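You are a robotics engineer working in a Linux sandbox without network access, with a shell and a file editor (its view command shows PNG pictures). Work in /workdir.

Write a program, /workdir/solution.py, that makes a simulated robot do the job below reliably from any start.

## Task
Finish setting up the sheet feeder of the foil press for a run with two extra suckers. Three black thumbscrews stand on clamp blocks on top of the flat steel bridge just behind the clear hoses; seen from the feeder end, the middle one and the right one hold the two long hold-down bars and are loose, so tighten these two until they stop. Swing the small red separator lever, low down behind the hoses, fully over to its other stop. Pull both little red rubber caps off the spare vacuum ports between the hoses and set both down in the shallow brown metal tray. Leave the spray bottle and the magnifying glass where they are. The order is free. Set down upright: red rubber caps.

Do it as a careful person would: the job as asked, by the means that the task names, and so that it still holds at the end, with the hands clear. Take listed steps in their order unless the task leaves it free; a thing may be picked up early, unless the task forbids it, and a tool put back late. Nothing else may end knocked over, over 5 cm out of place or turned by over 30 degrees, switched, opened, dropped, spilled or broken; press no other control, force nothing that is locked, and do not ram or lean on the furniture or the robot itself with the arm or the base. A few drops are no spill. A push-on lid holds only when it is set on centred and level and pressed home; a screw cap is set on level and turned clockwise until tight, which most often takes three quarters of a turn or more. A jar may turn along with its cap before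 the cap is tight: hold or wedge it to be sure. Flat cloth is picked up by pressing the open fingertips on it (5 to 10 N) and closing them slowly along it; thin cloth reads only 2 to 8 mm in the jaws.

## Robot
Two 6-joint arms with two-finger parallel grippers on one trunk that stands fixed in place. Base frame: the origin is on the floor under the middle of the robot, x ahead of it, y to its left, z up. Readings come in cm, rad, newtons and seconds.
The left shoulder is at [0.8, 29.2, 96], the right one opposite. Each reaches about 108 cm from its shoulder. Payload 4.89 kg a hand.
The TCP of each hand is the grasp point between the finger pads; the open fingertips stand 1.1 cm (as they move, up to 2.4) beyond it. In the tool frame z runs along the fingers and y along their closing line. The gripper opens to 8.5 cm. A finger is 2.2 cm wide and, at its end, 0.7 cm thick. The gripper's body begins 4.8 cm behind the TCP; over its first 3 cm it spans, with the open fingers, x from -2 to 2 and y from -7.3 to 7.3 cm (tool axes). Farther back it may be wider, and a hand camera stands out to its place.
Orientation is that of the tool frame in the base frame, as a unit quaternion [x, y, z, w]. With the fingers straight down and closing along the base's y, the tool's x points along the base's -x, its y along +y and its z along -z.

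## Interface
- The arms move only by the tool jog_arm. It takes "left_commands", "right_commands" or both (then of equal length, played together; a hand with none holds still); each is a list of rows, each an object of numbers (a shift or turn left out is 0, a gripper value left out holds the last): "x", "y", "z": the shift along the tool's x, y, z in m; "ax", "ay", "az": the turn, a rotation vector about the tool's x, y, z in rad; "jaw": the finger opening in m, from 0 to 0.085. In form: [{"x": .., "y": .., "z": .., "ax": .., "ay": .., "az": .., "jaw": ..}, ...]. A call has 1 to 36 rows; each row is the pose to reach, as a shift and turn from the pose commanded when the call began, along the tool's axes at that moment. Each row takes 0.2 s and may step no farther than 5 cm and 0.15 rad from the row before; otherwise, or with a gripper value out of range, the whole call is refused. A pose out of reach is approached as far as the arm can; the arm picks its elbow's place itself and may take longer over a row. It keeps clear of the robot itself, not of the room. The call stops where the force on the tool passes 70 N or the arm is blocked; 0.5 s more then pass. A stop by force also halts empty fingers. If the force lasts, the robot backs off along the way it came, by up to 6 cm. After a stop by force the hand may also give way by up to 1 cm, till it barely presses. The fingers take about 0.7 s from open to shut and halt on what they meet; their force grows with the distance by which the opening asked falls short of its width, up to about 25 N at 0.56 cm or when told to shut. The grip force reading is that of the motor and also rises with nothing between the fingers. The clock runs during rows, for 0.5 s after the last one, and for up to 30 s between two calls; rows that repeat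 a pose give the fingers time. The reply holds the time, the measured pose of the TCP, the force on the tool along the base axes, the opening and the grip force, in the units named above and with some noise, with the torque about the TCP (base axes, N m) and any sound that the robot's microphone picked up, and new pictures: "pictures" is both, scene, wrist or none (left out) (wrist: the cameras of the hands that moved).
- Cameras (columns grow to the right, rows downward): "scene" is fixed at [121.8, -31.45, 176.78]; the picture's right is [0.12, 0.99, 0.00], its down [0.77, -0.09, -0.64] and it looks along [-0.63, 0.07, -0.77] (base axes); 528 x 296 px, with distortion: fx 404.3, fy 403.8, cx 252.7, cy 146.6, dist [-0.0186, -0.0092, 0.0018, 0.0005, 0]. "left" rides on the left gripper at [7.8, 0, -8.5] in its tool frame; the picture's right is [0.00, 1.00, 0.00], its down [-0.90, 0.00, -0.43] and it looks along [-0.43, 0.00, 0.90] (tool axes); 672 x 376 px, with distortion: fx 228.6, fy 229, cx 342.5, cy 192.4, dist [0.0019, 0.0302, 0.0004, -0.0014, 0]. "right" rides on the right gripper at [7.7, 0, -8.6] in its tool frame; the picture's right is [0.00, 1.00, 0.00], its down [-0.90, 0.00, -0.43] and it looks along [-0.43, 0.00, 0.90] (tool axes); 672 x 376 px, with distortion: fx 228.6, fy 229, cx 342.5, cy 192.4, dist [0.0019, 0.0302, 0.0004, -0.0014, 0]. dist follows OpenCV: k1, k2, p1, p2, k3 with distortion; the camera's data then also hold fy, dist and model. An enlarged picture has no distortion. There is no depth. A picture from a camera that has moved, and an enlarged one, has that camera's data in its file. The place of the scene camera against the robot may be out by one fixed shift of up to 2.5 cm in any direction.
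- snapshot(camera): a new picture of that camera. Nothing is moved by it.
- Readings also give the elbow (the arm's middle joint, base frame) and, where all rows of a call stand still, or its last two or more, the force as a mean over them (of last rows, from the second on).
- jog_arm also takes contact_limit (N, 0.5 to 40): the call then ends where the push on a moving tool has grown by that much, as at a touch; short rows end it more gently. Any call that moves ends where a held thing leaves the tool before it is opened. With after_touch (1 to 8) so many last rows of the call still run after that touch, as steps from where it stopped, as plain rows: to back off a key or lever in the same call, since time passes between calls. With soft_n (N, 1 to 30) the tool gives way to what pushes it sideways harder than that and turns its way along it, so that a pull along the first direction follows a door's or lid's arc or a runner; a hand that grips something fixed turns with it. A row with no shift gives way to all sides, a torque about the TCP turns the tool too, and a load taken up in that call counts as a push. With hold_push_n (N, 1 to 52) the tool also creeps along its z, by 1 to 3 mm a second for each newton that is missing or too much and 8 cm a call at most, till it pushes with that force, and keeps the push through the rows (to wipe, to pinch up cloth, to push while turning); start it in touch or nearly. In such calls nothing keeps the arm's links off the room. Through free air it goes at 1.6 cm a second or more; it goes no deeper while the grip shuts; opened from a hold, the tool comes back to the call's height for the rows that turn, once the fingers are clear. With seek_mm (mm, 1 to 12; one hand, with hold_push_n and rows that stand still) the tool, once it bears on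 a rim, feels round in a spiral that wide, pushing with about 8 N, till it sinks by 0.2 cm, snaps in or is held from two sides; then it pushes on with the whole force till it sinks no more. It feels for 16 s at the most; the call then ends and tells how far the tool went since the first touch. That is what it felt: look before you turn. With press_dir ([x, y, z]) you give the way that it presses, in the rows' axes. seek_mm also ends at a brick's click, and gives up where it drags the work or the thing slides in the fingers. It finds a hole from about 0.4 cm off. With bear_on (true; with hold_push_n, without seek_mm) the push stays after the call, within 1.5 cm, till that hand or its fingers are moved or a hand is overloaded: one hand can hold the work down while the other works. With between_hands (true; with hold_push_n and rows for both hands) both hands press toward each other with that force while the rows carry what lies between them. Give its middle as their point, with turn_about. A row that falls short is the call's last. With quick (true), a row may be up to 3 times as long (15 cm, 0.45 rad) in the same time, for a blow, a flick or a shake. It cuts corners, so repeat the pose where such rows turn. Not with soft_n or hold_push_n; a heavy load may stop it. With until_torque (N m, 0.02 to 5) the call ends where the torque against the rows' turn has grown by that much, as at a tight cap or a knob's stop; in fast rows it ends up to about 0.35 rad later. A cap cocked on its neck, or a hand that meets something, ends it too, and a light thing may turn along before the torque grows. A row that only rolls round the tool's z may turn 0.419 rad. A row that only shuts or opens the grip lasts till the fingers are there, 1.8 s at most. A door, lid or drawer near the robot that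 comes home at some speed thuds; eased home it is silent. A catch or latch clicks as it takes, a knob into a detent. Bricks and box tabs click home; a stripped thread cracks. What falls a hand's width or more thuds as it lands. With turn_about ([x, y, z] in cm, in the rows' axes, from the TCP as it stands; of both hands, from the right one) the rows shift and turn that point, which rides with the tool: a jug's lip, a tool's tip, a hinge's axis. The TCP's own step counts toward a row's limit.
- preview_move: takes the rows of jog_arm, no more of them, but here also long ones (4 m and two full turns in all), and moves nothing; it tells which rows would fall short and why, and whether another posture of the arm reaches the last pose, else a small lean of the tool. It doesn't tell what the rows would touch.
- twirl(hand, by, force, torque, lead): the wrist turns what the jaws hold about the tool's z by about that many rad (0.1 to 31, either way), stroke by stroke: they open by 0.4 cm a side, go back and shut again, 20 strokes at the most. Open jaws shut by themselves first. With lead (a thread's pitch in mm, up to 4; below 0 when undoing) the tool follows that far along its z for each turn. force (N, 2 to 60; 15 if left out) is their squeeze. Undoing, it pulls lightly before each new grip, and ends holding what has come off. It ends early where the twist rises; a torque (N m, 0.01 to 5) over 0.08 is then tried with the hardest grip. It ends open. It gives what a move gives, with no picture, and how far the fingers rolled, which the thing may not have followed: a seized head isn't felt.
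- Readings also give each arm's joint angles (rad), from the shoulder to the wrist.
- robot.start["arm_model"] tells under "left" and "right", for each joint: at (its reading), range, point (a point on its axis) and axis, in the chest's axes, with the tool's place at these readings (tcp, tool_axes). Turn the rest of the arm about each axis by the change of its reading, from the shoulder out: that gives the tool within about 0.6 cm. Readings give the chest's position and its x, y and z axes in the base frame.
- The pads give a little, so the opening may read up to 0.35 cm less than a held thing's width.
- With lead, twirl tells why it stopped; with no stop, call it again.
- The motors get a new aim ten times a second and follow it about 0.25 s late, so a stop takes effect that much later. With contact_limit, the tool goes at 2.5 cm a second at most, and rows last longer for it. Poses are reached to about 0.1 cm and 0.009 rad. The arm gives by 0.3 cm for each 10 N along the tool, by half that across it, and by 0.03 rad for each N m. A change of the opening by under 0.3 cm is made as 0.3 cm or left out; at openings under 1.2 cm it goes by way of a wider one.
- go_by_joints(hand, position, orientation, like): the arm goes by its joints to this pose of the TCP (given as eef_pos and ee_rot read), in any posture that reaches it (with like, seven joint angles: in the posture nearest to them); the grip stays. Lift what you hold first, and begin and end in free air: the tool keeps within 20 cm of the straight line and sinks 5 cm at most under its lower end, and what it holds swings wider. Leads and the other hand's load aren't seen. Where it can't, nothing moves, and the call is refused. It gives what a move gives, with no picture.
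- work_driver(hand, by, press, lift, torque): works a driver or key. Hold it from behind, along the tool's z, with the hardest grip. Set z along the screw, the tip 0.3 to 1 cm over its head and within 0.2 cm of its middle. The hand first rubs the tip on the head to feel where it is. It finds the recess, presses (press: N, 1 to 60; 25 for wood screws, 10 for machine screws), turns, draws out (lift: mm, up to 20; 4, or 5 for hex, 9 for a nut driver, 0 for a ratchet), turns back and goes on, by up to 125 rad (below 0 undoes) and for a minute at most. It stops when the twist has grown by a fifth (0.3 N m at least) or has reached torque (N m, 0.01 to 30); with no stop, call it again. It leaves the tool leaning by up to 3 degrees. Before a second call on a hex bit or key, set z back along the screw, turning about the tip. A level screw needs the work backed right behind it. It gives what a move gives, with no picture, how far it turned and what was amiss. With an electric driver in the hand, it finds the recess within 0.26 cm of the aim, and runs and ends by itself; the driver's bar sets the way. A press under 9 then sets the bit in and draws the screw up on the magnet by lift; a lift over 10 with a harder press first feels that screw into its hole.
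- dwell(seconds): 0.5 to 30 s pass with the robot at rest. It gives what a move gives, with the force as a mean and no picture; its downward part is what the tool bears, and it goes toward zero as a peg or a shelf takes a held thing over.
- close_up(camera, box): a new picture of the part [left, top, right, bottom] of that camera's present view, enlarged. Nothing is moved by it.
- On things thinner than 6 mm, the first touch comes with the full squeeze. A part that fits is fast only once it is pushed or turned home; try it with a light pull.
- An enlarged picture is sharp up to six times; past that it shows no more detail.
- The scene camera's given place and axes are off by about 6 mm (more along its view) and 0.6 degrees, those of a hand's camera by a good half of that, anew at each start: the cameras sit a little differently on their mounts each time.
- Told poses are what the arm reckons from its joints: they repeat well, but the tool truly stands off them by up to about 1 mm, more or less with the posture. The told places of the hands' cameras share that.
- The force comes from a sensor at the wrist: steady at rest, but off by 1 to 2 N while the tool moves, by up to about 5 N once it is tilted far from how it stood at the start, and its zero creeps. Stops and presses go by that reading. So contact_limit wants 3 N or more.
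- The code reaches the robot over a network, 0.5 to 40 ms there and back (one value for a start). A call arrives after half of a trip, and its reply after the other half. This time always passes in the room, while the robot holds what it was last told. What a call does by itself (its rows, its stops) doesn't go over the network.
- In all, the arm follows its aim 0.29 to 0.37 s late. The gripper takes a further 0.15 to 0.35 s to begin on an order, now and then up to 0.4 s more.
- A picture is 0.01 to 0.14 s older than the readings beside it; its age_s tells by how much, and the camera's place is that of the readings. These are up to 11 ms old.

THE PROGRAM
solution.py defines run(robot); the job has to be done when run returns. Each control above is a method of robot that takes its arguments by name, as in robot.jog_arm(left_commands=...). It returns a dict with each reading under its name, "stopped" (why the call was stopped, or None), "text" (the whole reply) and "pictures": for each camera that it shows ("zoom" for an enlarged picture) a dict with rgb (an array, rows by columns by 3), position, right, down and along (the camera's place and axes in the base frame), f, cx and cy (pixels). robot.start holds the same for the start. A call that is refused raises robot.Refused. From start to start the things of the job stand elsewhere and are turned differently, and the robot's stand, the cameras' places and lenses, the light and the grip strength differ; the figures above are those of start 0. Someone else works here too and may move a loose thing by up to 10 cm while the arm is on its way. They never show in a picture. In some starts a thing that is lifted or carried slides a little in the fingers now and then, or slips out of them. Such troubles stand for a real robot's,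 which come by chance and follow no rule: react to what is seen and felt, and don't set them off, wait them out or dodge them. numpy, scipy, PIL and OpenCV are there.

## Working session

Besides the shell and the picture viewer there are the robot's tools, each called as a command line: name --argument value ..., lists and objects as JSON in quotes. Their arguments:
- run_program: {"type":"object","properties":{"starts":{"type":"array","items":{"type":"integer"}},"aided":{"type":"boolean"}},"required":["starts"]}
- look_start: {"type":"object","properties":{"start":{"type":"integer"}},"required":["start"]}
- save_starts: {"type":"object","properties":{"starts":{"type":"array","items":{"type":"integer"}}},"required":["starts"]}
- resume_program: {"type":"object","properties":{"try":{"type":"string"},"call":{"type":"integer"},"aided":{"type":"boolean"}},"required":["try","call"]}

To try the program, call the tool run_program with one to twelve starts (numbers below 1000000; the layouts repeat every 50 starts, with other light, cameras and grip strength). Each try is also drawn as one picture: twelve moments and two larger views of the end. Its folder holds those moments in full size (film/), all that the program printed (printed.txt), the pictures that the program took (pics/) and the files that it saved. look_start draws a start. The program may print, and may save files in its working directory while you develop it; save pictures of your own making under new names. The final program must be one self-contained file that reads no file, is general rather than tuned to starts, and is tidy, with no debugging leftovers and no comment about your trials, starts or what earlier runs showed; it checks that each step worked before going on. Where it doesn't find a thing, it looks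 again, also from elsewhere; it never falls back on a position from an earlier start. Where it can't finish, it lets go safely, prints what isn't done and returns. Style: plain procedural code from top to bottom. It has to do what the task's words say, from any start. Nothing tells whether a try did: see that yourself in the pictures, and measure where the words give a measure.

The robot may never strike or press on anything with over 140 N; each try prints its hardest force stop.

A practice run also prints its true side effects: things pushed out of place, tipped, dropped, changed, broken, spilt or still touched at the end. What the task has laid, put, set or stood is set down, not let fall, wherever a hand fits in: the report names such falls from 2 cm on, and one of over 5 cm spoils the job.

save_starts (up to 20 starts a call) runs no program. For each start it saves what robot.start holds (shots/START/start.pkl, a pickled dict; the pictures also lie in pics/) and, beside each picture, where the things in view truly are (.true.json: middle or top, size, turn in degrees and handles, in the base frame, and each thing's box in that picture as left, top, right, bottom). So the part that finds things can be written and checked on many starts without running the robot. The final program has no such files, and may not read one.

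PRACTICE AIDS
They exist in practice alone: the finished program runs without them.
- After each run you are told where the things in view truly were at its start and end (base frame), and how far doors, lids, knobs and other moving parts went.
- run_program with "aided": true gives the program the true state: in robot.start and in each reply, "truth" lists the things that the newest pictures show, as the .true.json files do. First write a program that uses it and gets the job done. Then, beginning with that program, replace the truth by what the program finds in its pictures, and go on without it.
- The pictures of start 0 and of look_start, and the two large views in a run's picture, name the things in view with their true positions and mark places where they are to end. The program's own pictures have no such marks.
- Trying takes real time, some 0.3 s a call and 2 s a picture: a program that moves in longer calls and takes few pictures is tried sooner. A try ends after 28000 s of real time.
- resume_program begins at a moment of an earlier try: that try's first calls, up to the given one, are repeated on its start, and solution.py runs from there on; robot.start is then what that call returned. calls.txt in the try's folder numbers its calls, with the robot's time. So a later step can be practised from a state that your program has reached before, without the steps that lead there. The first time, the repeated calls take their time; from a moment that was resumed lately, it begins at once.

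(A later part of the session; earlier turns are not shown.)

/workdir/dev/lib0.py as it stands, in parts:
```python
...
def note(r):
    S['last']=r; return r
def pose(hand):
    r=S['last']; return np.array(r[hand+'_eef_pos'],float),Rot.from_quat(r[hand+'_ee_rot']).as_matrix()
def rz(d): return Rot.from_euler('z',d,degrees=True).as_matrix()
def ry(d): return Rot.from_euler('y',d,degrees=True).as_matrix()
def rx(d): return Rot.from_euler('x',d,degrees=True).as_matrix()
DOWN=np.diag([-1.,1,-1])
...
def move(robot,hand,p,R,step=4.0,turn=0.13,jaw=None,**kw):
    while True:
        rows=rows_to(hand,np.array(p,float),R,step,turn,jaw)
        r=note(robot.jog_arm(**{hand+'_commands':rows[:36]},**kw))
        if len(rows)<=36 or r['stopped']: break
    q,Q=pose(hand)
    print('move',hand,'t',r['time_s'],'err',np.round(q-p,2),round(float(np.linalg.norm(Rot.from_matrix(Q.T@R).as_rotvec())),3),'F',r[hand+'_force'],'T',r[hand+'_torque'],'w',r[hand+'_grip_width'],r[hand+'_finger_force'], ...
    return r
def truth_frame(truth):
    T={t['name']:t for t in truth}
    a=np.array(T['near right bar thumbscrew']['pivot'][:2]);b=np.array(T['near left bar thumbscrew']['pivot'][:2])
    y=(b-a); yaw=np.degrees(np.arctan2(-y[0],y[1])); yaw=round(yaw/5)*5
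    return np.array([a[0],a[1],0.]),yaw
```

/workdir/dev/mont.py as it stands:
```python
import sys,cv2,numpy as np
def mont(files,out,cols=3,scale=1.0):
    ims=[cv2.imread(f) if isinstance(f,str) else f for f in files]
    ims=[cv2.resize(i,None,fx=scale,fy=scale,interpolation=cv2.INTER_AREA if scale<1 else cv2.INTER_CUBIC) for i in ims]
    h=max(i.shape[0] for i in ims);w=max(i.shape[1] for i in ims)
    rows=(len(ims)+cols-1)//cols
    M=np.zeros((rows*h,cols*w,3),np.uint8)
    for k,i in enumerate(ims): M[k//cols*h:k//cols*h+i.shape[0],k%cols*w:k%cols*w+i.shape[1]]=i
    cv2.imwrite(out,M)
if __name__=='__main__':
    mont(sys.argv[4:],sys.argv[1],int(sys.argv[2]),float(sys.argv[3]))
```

View /tmp/m.png

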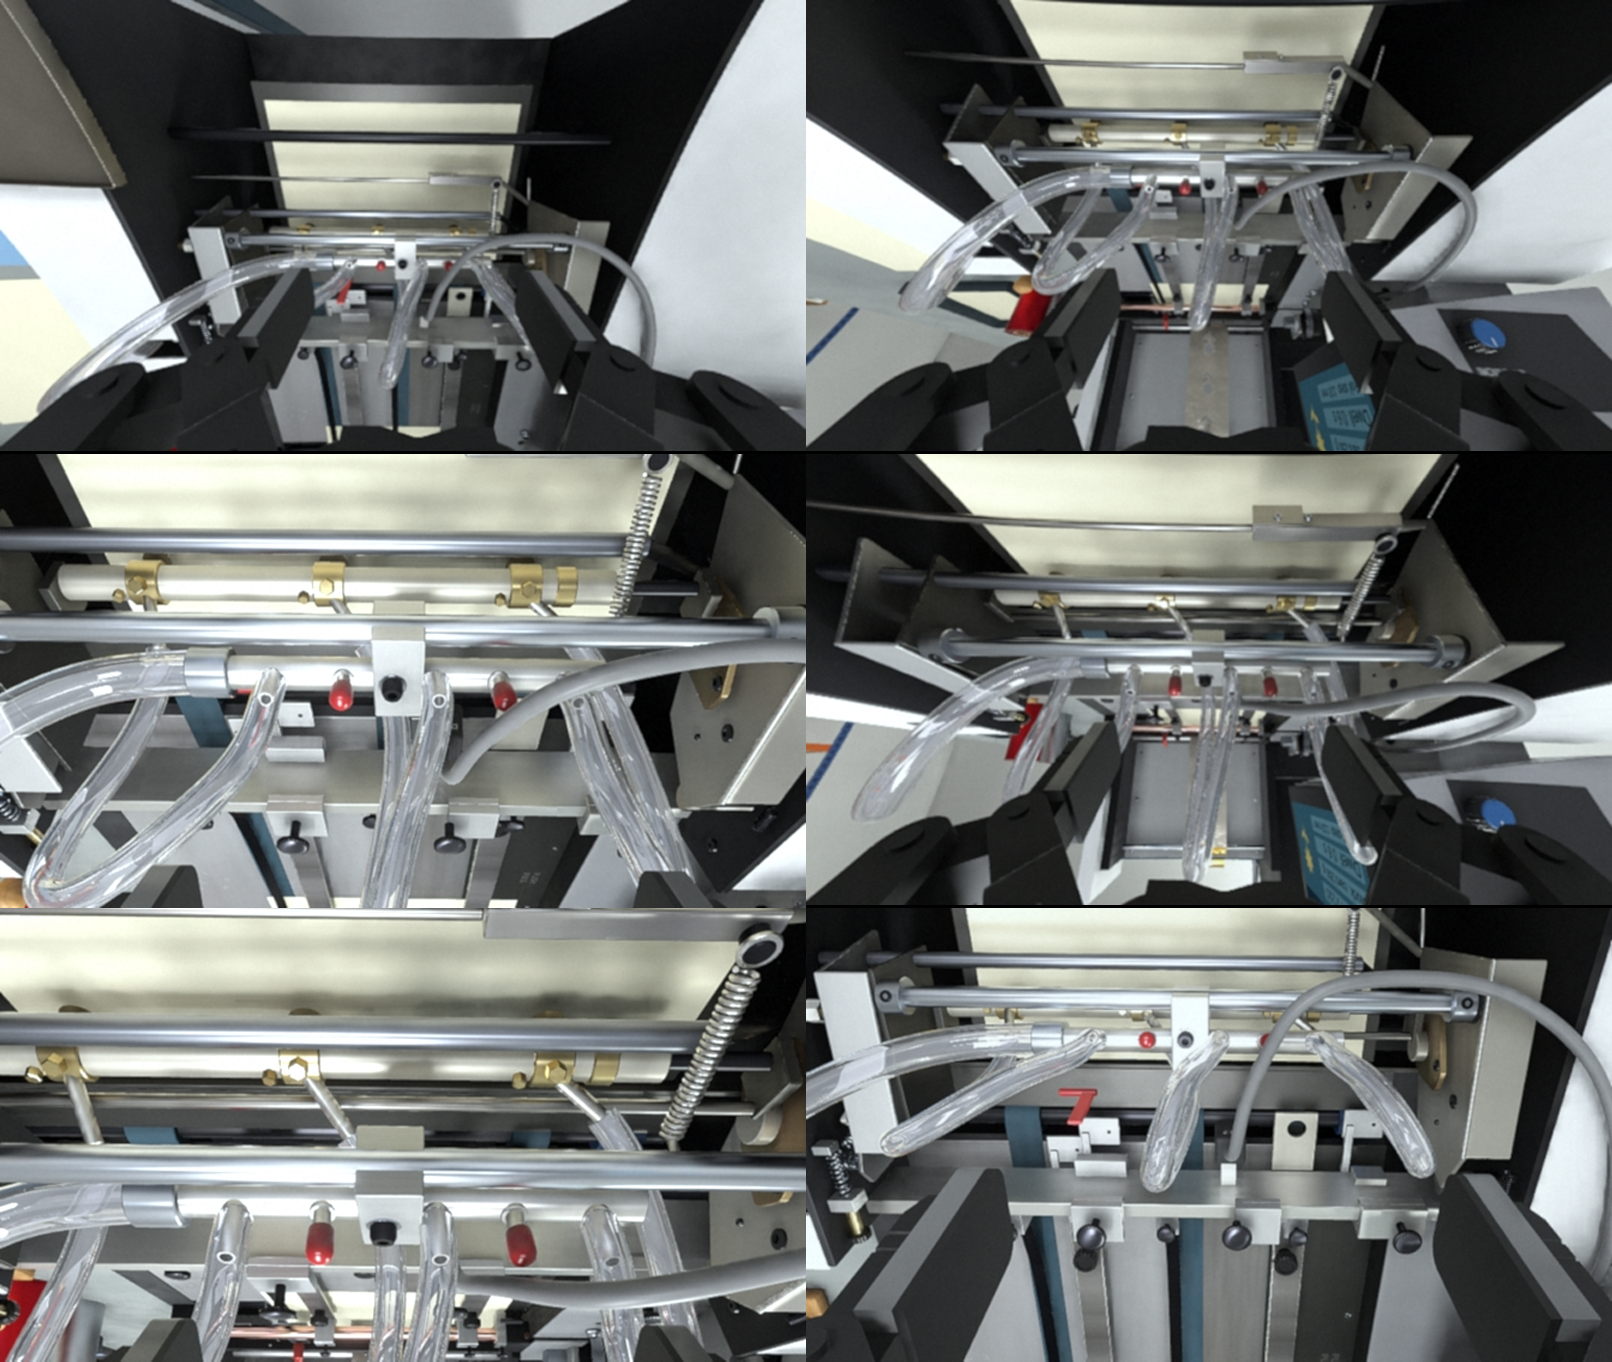

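```bash
cd /workdir; cat > dev/e2.py <<'E'
def run(robot):
    note(robot.start)
    o,yaw=truth_frame(robot.start['truth']); F=rz(yaw)
    h='left'
    keep=[]
    def view(p,R,zoom=(),half=12,both=False):
        r=move(robot,h,o+F@np.array(p,float),F@R,pictures='both' if both else 'wrist')
        pic=r['pictures'][h]; keep.append((pic,pose(h)))
        for q,half in zoom:
            d=o+F@np.array(q,float)-pic['position']; z=d@pic['along']
            u=pic['cx']+pic['f']*(d@pic['right'])/z; v=pic['cy']+pic['f']*(d@pic['down'])/z
            w=pic['f']*half/z
            b=[max(0,u-w),max(0,v-w*.56),min(672,u+w),min(376,v+w*.56)]
            try:
                z=robot.close_up(camera=h,box=[int(x) for x in b]); keep.append((z['pictures']['zoom'],pose(h)))
            except robot.Refused as e: print(e)
        return r
    C=([-15.6,8.3,98.2],11); K=([0,5,97],11); L=([-8.6,-.7,93],8)
    view([-20,5,140],DOWN,both=True)
    view([-25,-10,135],DOWN)
    view([-25,15,135],rx(15)@DOWN)
    view([-25,8,118],DOWN,[C])
    view([-12,8,118],DOWN,[C,K,L])
    view([2,5,118],DOWN,[C,K,L])
    view([-10,-8,118],rz(90)@DOWN,[C,K,L],both=True)
    robot.close_up(camera='scene',box=[130,0,330,112])
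    view([-8,8,118],rz(90)@DOWN,[C,K,L])
    view([-10,6,118],rz(160)@DOWN,[C,K,L])
    view([-10,6,118],rz(60)@DOWN)
    view([-10,6,118],rz(-30)@DOWN)
    view([-14,16,118],rz(-90)@DOWN,[C,K,L])
    view([-24,8,116],DOWN)
    view([-24,8,104],ry(-45)@DOWN,[C])
    view([-24,-2,104],ry(-45)@DOWN,[C])
    view([-24,8,118],DOWN)
    pickle.dump((keep,o,yaw),open('keep.pkl','wb'))
E
cat dev/lib0.py dev/e2.py > solution.py
```

```text
(no output)
```

run_program --starts '[1]' --aided true

```text
start 1: the program ran to its end; ended at 36 s after 38 calls; force stops 0; side effects: none; picture: runs/005_start1/film.png
truly, at the start (base frame, cm): near left bar thumbscrew middle [55.6, 71.1, 96.8], turned to 60.0 degrees (shut 0.0, open 120.0); red separator lever middle [57.6, 56.9, 92.6], turned to 0.0 degrees (shut 0.0, open 40.0); near right bar thumbscrew middle [63.0, 63.7, 96.9], turned to 60.0 degrees (shut 0.0, open 120.0); right red port cap middle [48.6, 56.1, 98.2], turned -46.0 degrees; shallow parts tray top [56.6, 26.9, 99.4], turned -45.0 degrees; left red port cap middle [43.6, 61.1, 98.2], turned -46.0 degrees; spray bottle middle [52.6, 7.7, 101.5], turned 48.0 degrees; magnifying glass middle [67.9, -5.7, 88.9], turned -40.0 degrees; spray bottle trigger middle [50.1, 5.0, 110.5], turned to -0.0 degrees (shut 0.0, open 20.0); middle sucker hose middle [48.0, 59.0, 102.2]; right sucker hose middle [55.5, 51.4, 101.6]; left sucker hose middle [41.1, 66.0, 101.2]; shallow parts tray middle [56.6, 26.9, 99.7], turned -45.0 degrees; main vacuum hose middle [66.0, 45.6, 101.3]; grey sensor cable middle [40.1, 75.2, 99.1]; sucker carriage middle [48.5, 57.9, 90.2], slid to -0.0 (shut 0.0, open 5.0)
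truly, at the end (base frame, cm): near left bar thumbscrew middle [55.6, 71.1, 96.8], turned to 60.0 degrees (shut 0.0, open 120.0); red separator lever middle [57.6, 56.9, 92.6], turned to 0.0 degrees (shut 0.0, open 40.0); near right bar thumbscrew middle [63.0, 63.7, 96.9], turned to 60.0 degrees (shut 0.0, open 120.0); right red port cap middle [48.6, 56.1, 98.2], turned -46.0 degrees; shallow parts tray top [56.6, 26.9, 99.4], turned -45.0 degrees; left red port cap middle [43.6, 61.1, 98.2], turned -46.0 degrees; spray bottle middle [52.6, 7.7, 101.5], turned 48.0 degrees; magnifying glass middle [67.9, -5.7, 88.9], turned -40.0 degrees; spray bottle trigger middle [50.1, 5.0, 110.5], turned to -0.0 degrees (shut 0.0, open 20.0); middle sucker hose middle [48.0, 59.0, 102.2]; left sucker hose middle [41.1, 66.0, 101.2]; right sucker hose middle [55.5, 51.4, 101.6]; grey sensor cable middle [40.1, 75.2, 99.1]; sucker carriage middle [48.5, 57.9, 90.2], slid to -0.0 (shut 0.0, open 5.0); sucker bar middle [49.2, 56.6, 89.8], slid to -0.02 (shut 0.0, open 0.8); shallow parts tray middle [56.6, 26.9, 99.7], turned -45.0 degrees
truly, parts that move: near left bar thumbscrew turns from 0 (shut) to 120 (open) degrees: 60 at the start, 60 to 60 on the way, 60 at the end; red separator lever turns from 0 (shut) to 40 (open) degrees: 0 at the start, 0 to 0 on the way, 0 at the end; near right bar thumbscrew turns from 0 (shut) to 120 (open) degrees: 60 at the start, 60 to 60 on the way, 60 at the end; spray bottle trigger turns from 0 (shut) to 20 (open) degrees: -0 at the start, -0 to -0 on the way, -0 at the end; sucker carriage slides from 0 (shut) to 50 (open) mm: -0 at the start, -0 to -0 on the way, -0 at the end; blue suction knob turns from -120 (shut) to 120 (open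) degrees: 0 at the start, 0 to 0 on the way, 0 at the end; sucker bar slides from 0 (shut) to 8 (open) mm: -0.2 at the start, -0.2 to -0.2 on the way, -0.2 at the end; middle strap thumbscrew turns from 0 (shut) to 120 (open) degrees: 0 at the start, 0 to 0 on the way, 0 at the end
move left t 2.1 err [-0.02 -0.02 -0.02] 0.004 F [-0.8, -0.2, -0.3] T [0.03, -0.09, -0.03] w 8.53 0.1 None
move left t 3.8 err [-0.04 -0.01 -0.06] 0.003 F [-0.3, 0.3, 0.5] T [-0.06, -0.02, 0.01] w 8.53 0.1 None
move left t 5.8 err [-0.05 -0.03  0.06] 0.005 F [-0.6, 0.4, 0.9] T [-0.05, -0.1, -0.02] w 8.53 0.2 None
move left t 7.5 err [ 0.    0.06 -0.02] 0.011 F [-0.4, 0.0, 1.3] T [-0.01, -0.06, 0.01] w 8.53 0.1 None
move left t 8.9 err [ 0.03 -0.01  0.01] 0.007 F [-0.7, -0.1, 0.1] T [-0.01, -0.12, 0.02] w 8.53 0.1 None
move left t 10.5 err [-0.01  0.08  0.03] 0.006 F [-0.5, -0.2, -0.2] T [0.0, -0.06, 0.01] w 8.53 0.0 None
move left t 13.8 err [-0.1  -0.   -0.08] 0.012 F [-0.7, 0.4, 0.2] T [-0.08, -0.08, 0.01] w 8.53 0.0 None
move left t 15.5 err [ 0.02  0.01 -0.12] 0.009 F [0.0, 0.0, -0.1] T [-0.01, -0.01, 0.01] w 8.53 0.1 None
move left t 18.2 err [ 0.02 -0.    0.01] 0.002 F [0.1, 0.4, -0.2] T [-0.08, 0.04, 0.0] w 8.53 0.1 None
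move left t 21.8 err [ 0.02 -0.03  0.01] 0.004 F [-0.4, -0.5, -0.1] T [0.09, -0.03, 0.01] w 8.53 0.1 None
move left t 25.0 err [ 0.    0.03 -0.03] 0.007 F [-0.3, -0.1, 0.4] T [0.0, -0.03, 0.03] w 8.53 0.1 None
move left t 27.4 err [-0.06  0.07 -0.04] 0.004 F [-0.3, -0.4, -0.1] T [0.06, -0.05, 0.0] w 8.53 0.1 None
move left t 30.8 err [ 0.04 -0.04  0.06] 0.006 F [-0.7, 0.6, 0.6] T [-0.08, -0.07, -0.01] w 8.53 0.0 None
move left t 32.6 err [-0.04 -0.02 -0.04] 0.007 F [0.5, -1.0, 2.1] T [-0.07, 0.17, 0.17] w 8.53 0.1 None
move left t 33.9 err [ 0.08 -0.01  0.03] 0.009 F [-0.1, -0.1, 1.4] T [-0.11, 0.07, -0.01] w 8.53 0.0 None
move left t 35.9 err [-0.02 -0.01  0.06] 0.007 F [-0.5, -0.3, 0.2] T [0.01, -0.07, 0.01] w 8.53 0.0 None
```

```bash
cd /workdir/runs/005_start1/pics; ls *.png | tr '\n' ' '; python3 ../../../dev/mont.py /tmp/m.png 2 1.2 $(ls *.png | sed -n 4,11p); python3 ../../../dev/mont.py /tmp/m2.png 2 1.2 $(ls *.png | sed -n 12,19p); python3 ../../../dev/mont.py /tmp/m3.png 2 1.2 $(ls *.png | sed -n 20,27p);python3 ../../../dev/mont.py /tmp/m4.png 2 1.2 $(ls *.png | sed -n 28,35p);python3 ../../../dev/mont.py /tmp/m5.png 2 1.2 $(ls *.png | sed -n 36,43p)
```

```text
000_left.png 000_right.png 000_scene.png 001_left.png 001_scene.png 002_left.png 003_left.png 004_left.png 006_zoom.png 007_left.png 008_zoom.png 009_zoom.png 010_zoom.png 011_left.png 012_zoom.png 013_zoom.png 014_zoom.png 015_left.png 015_scene.png 016_zoom.png 017_zoom.png 018_zoom.png 019_zoom.png 020_left.png 021_zoom.png 022_zoom.png 023_zoom.png 024_left.png 025_zoom.png 026_zoom.png 027_zoom.png 028_left.png 030_left.png 031_left.png 033_zoom.png 034_zoom.png 035_zoom.png 036_left.png 037_left.png 039_zoom.png 040_left.png 041_zoom.png 042_left.png 
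```

View /tmp/m.png

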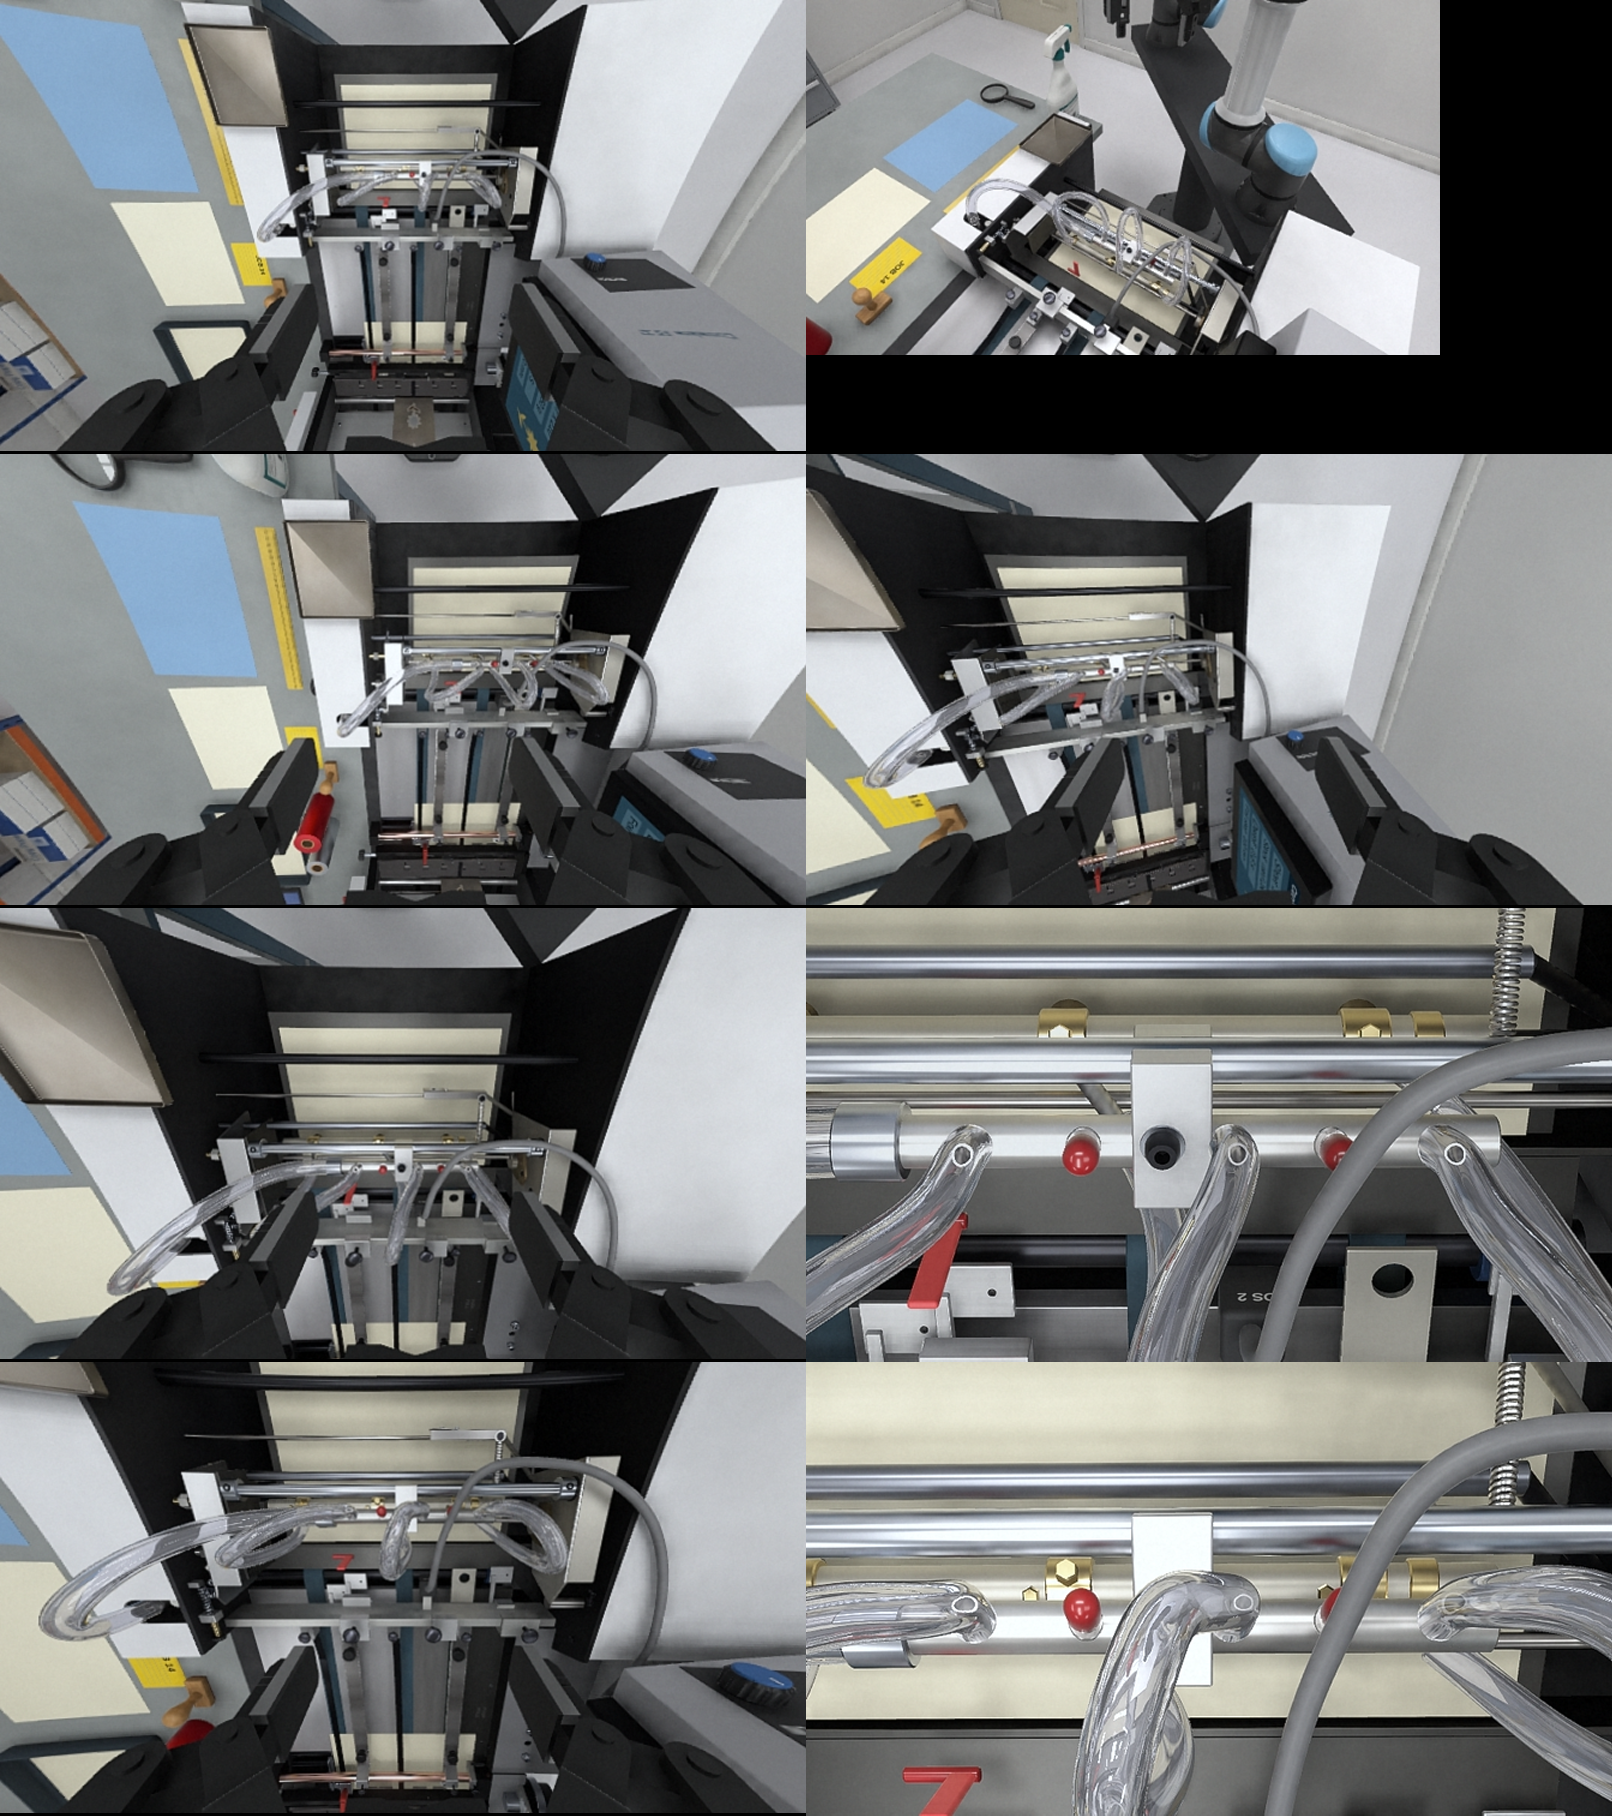

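View /tmp/m2.png

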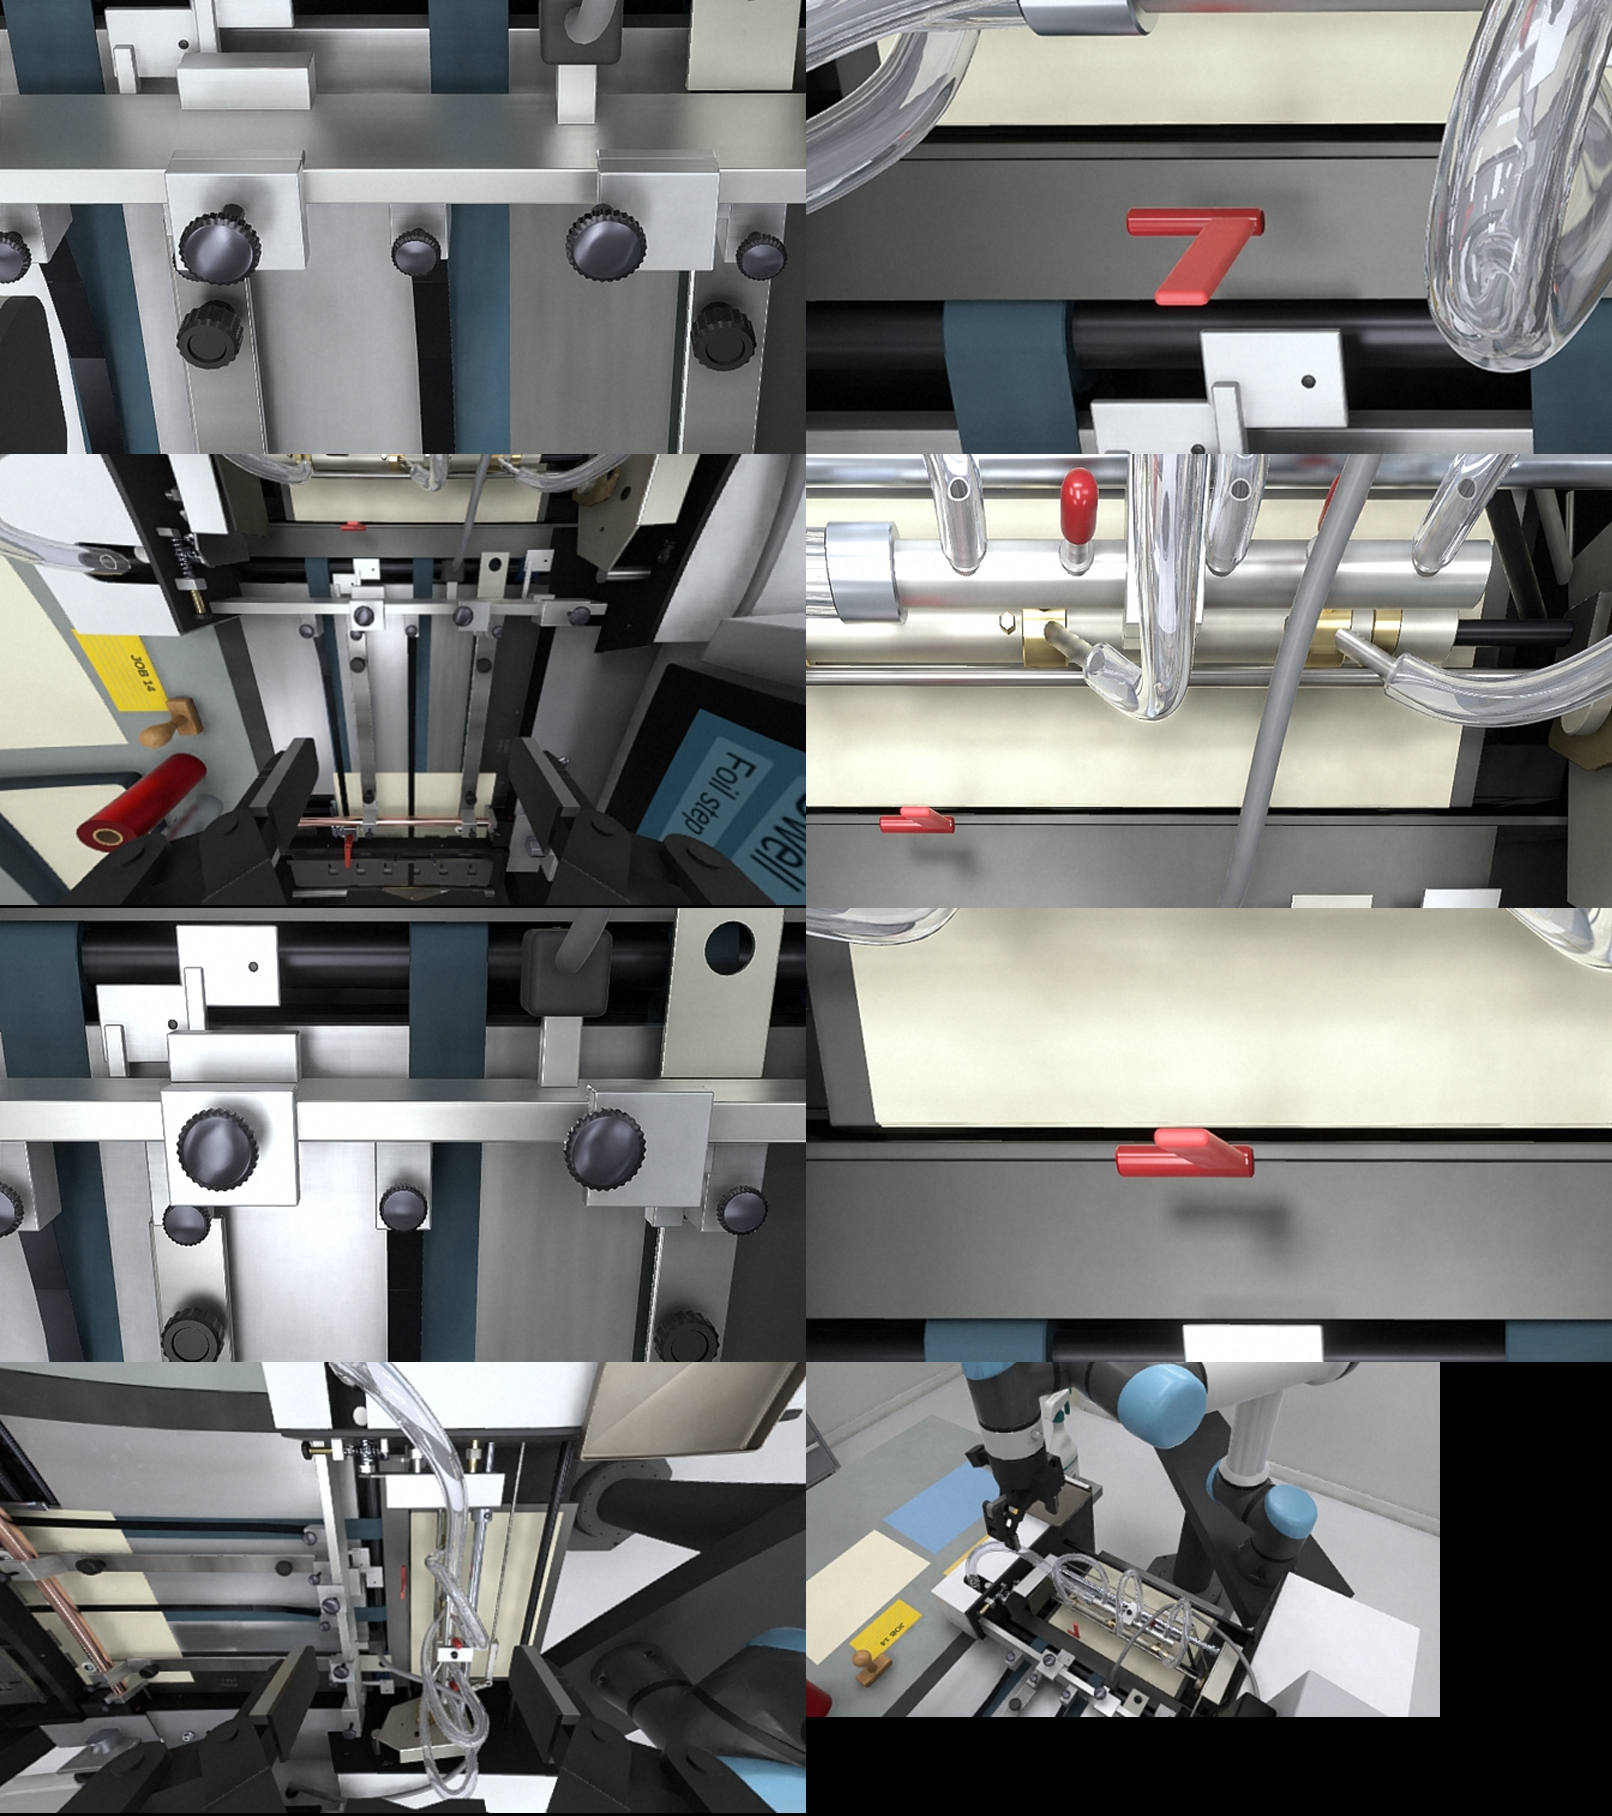

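View /tmp/m3.png

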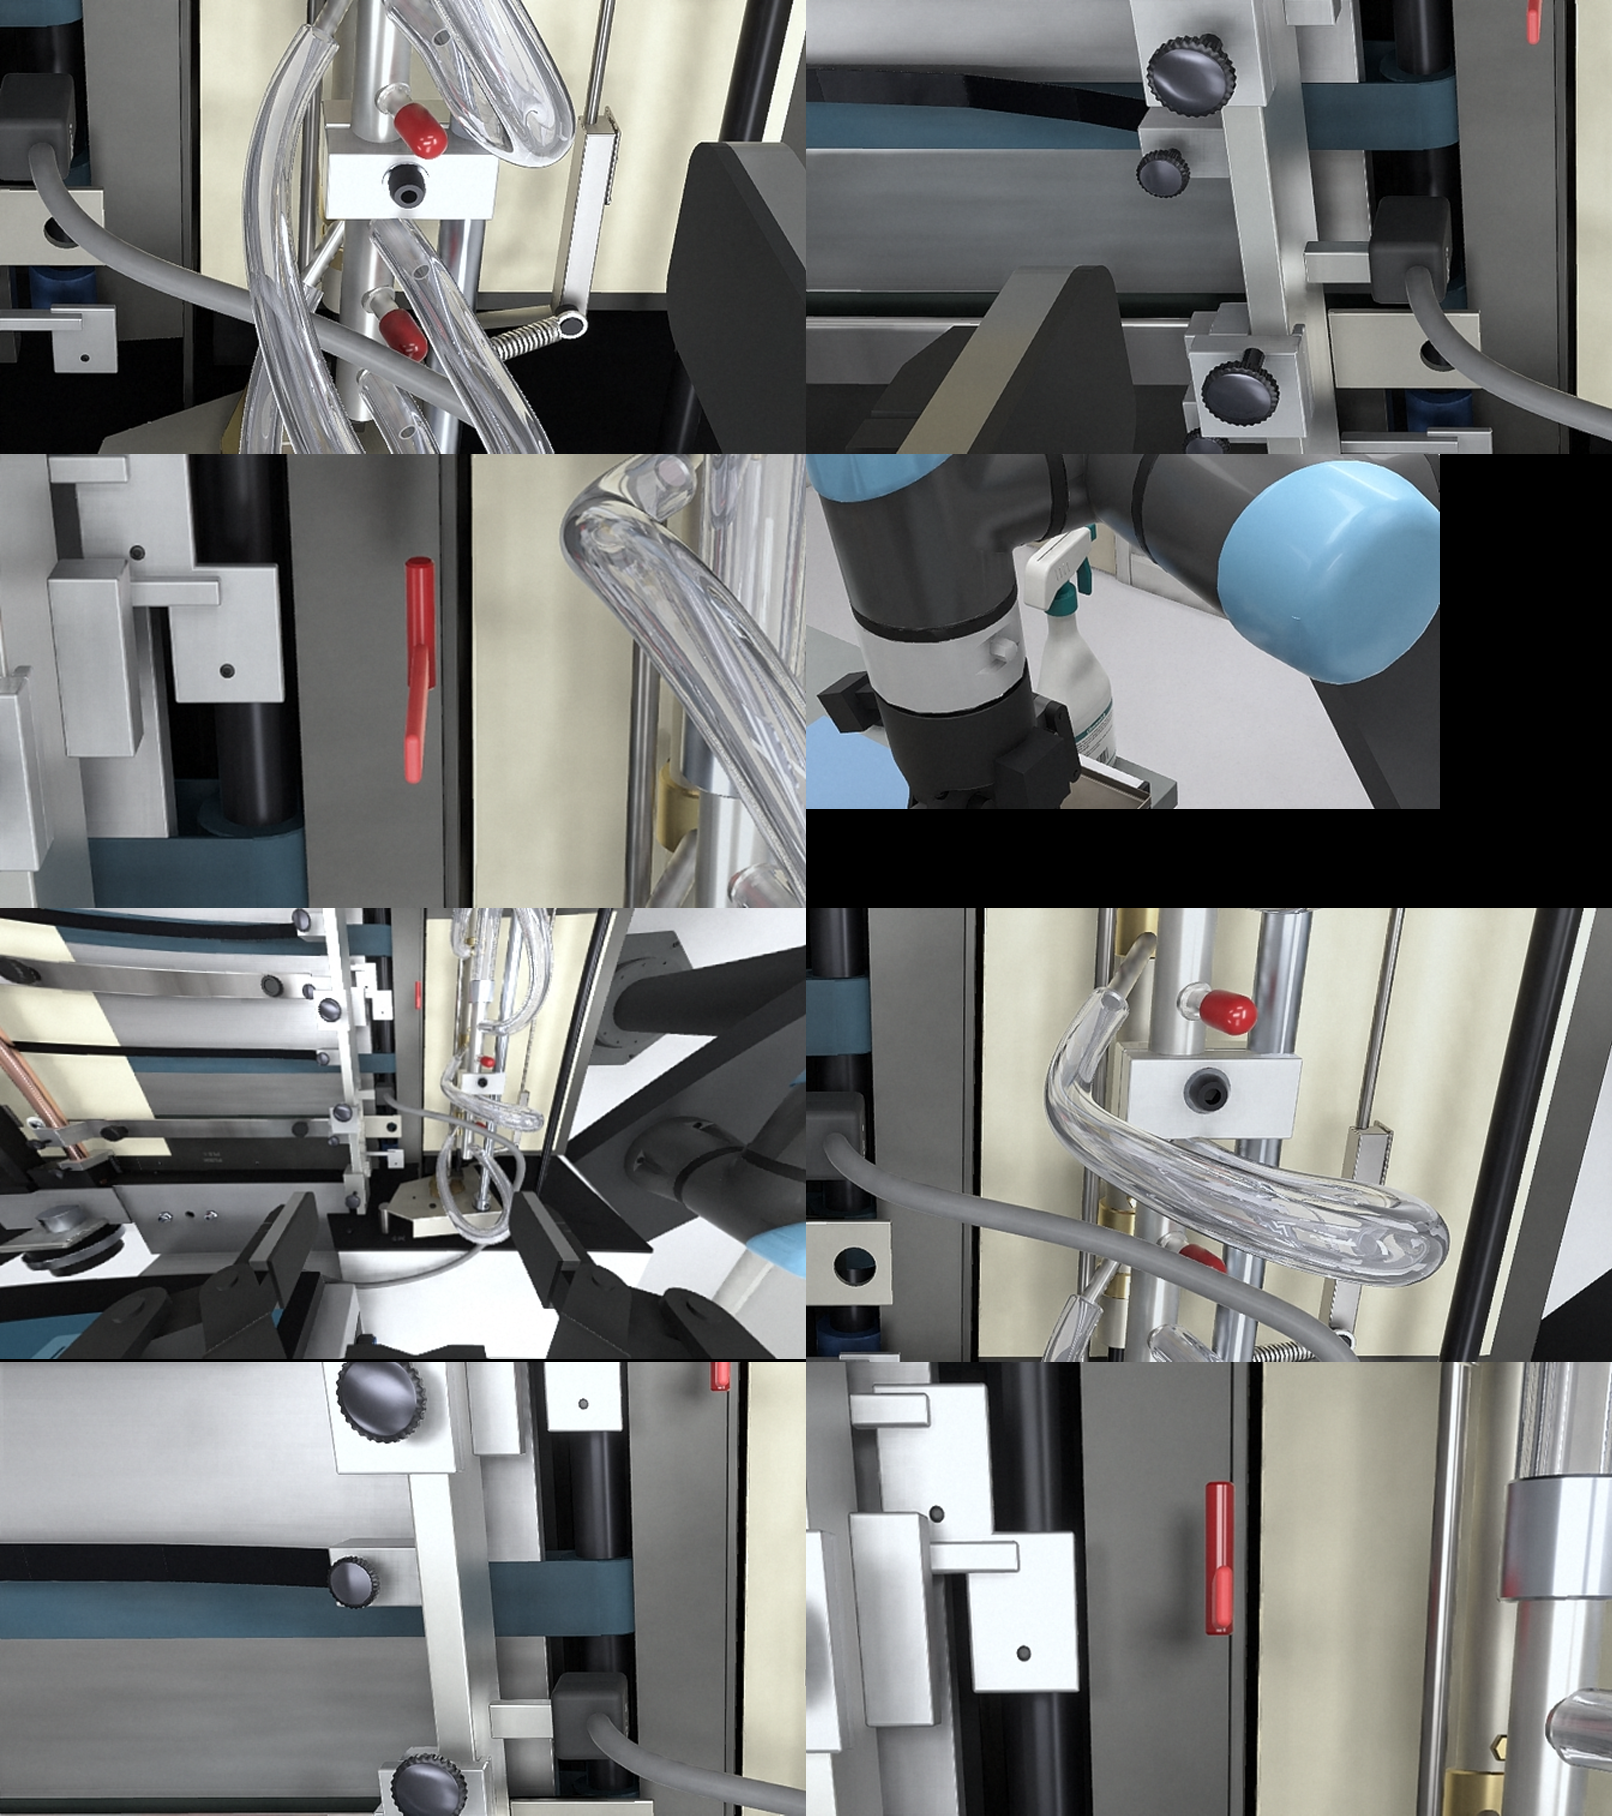

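```bash
cd /workdir/runs/005_start1/pics; python3 ../../../dev/mont.py /tmp/m4.png 2 1.2 025_zoom.png 033_zoom.png 039_zoom.png 041_zoom.png 037_left.png 024_left.png
```

```text
(no output)
```

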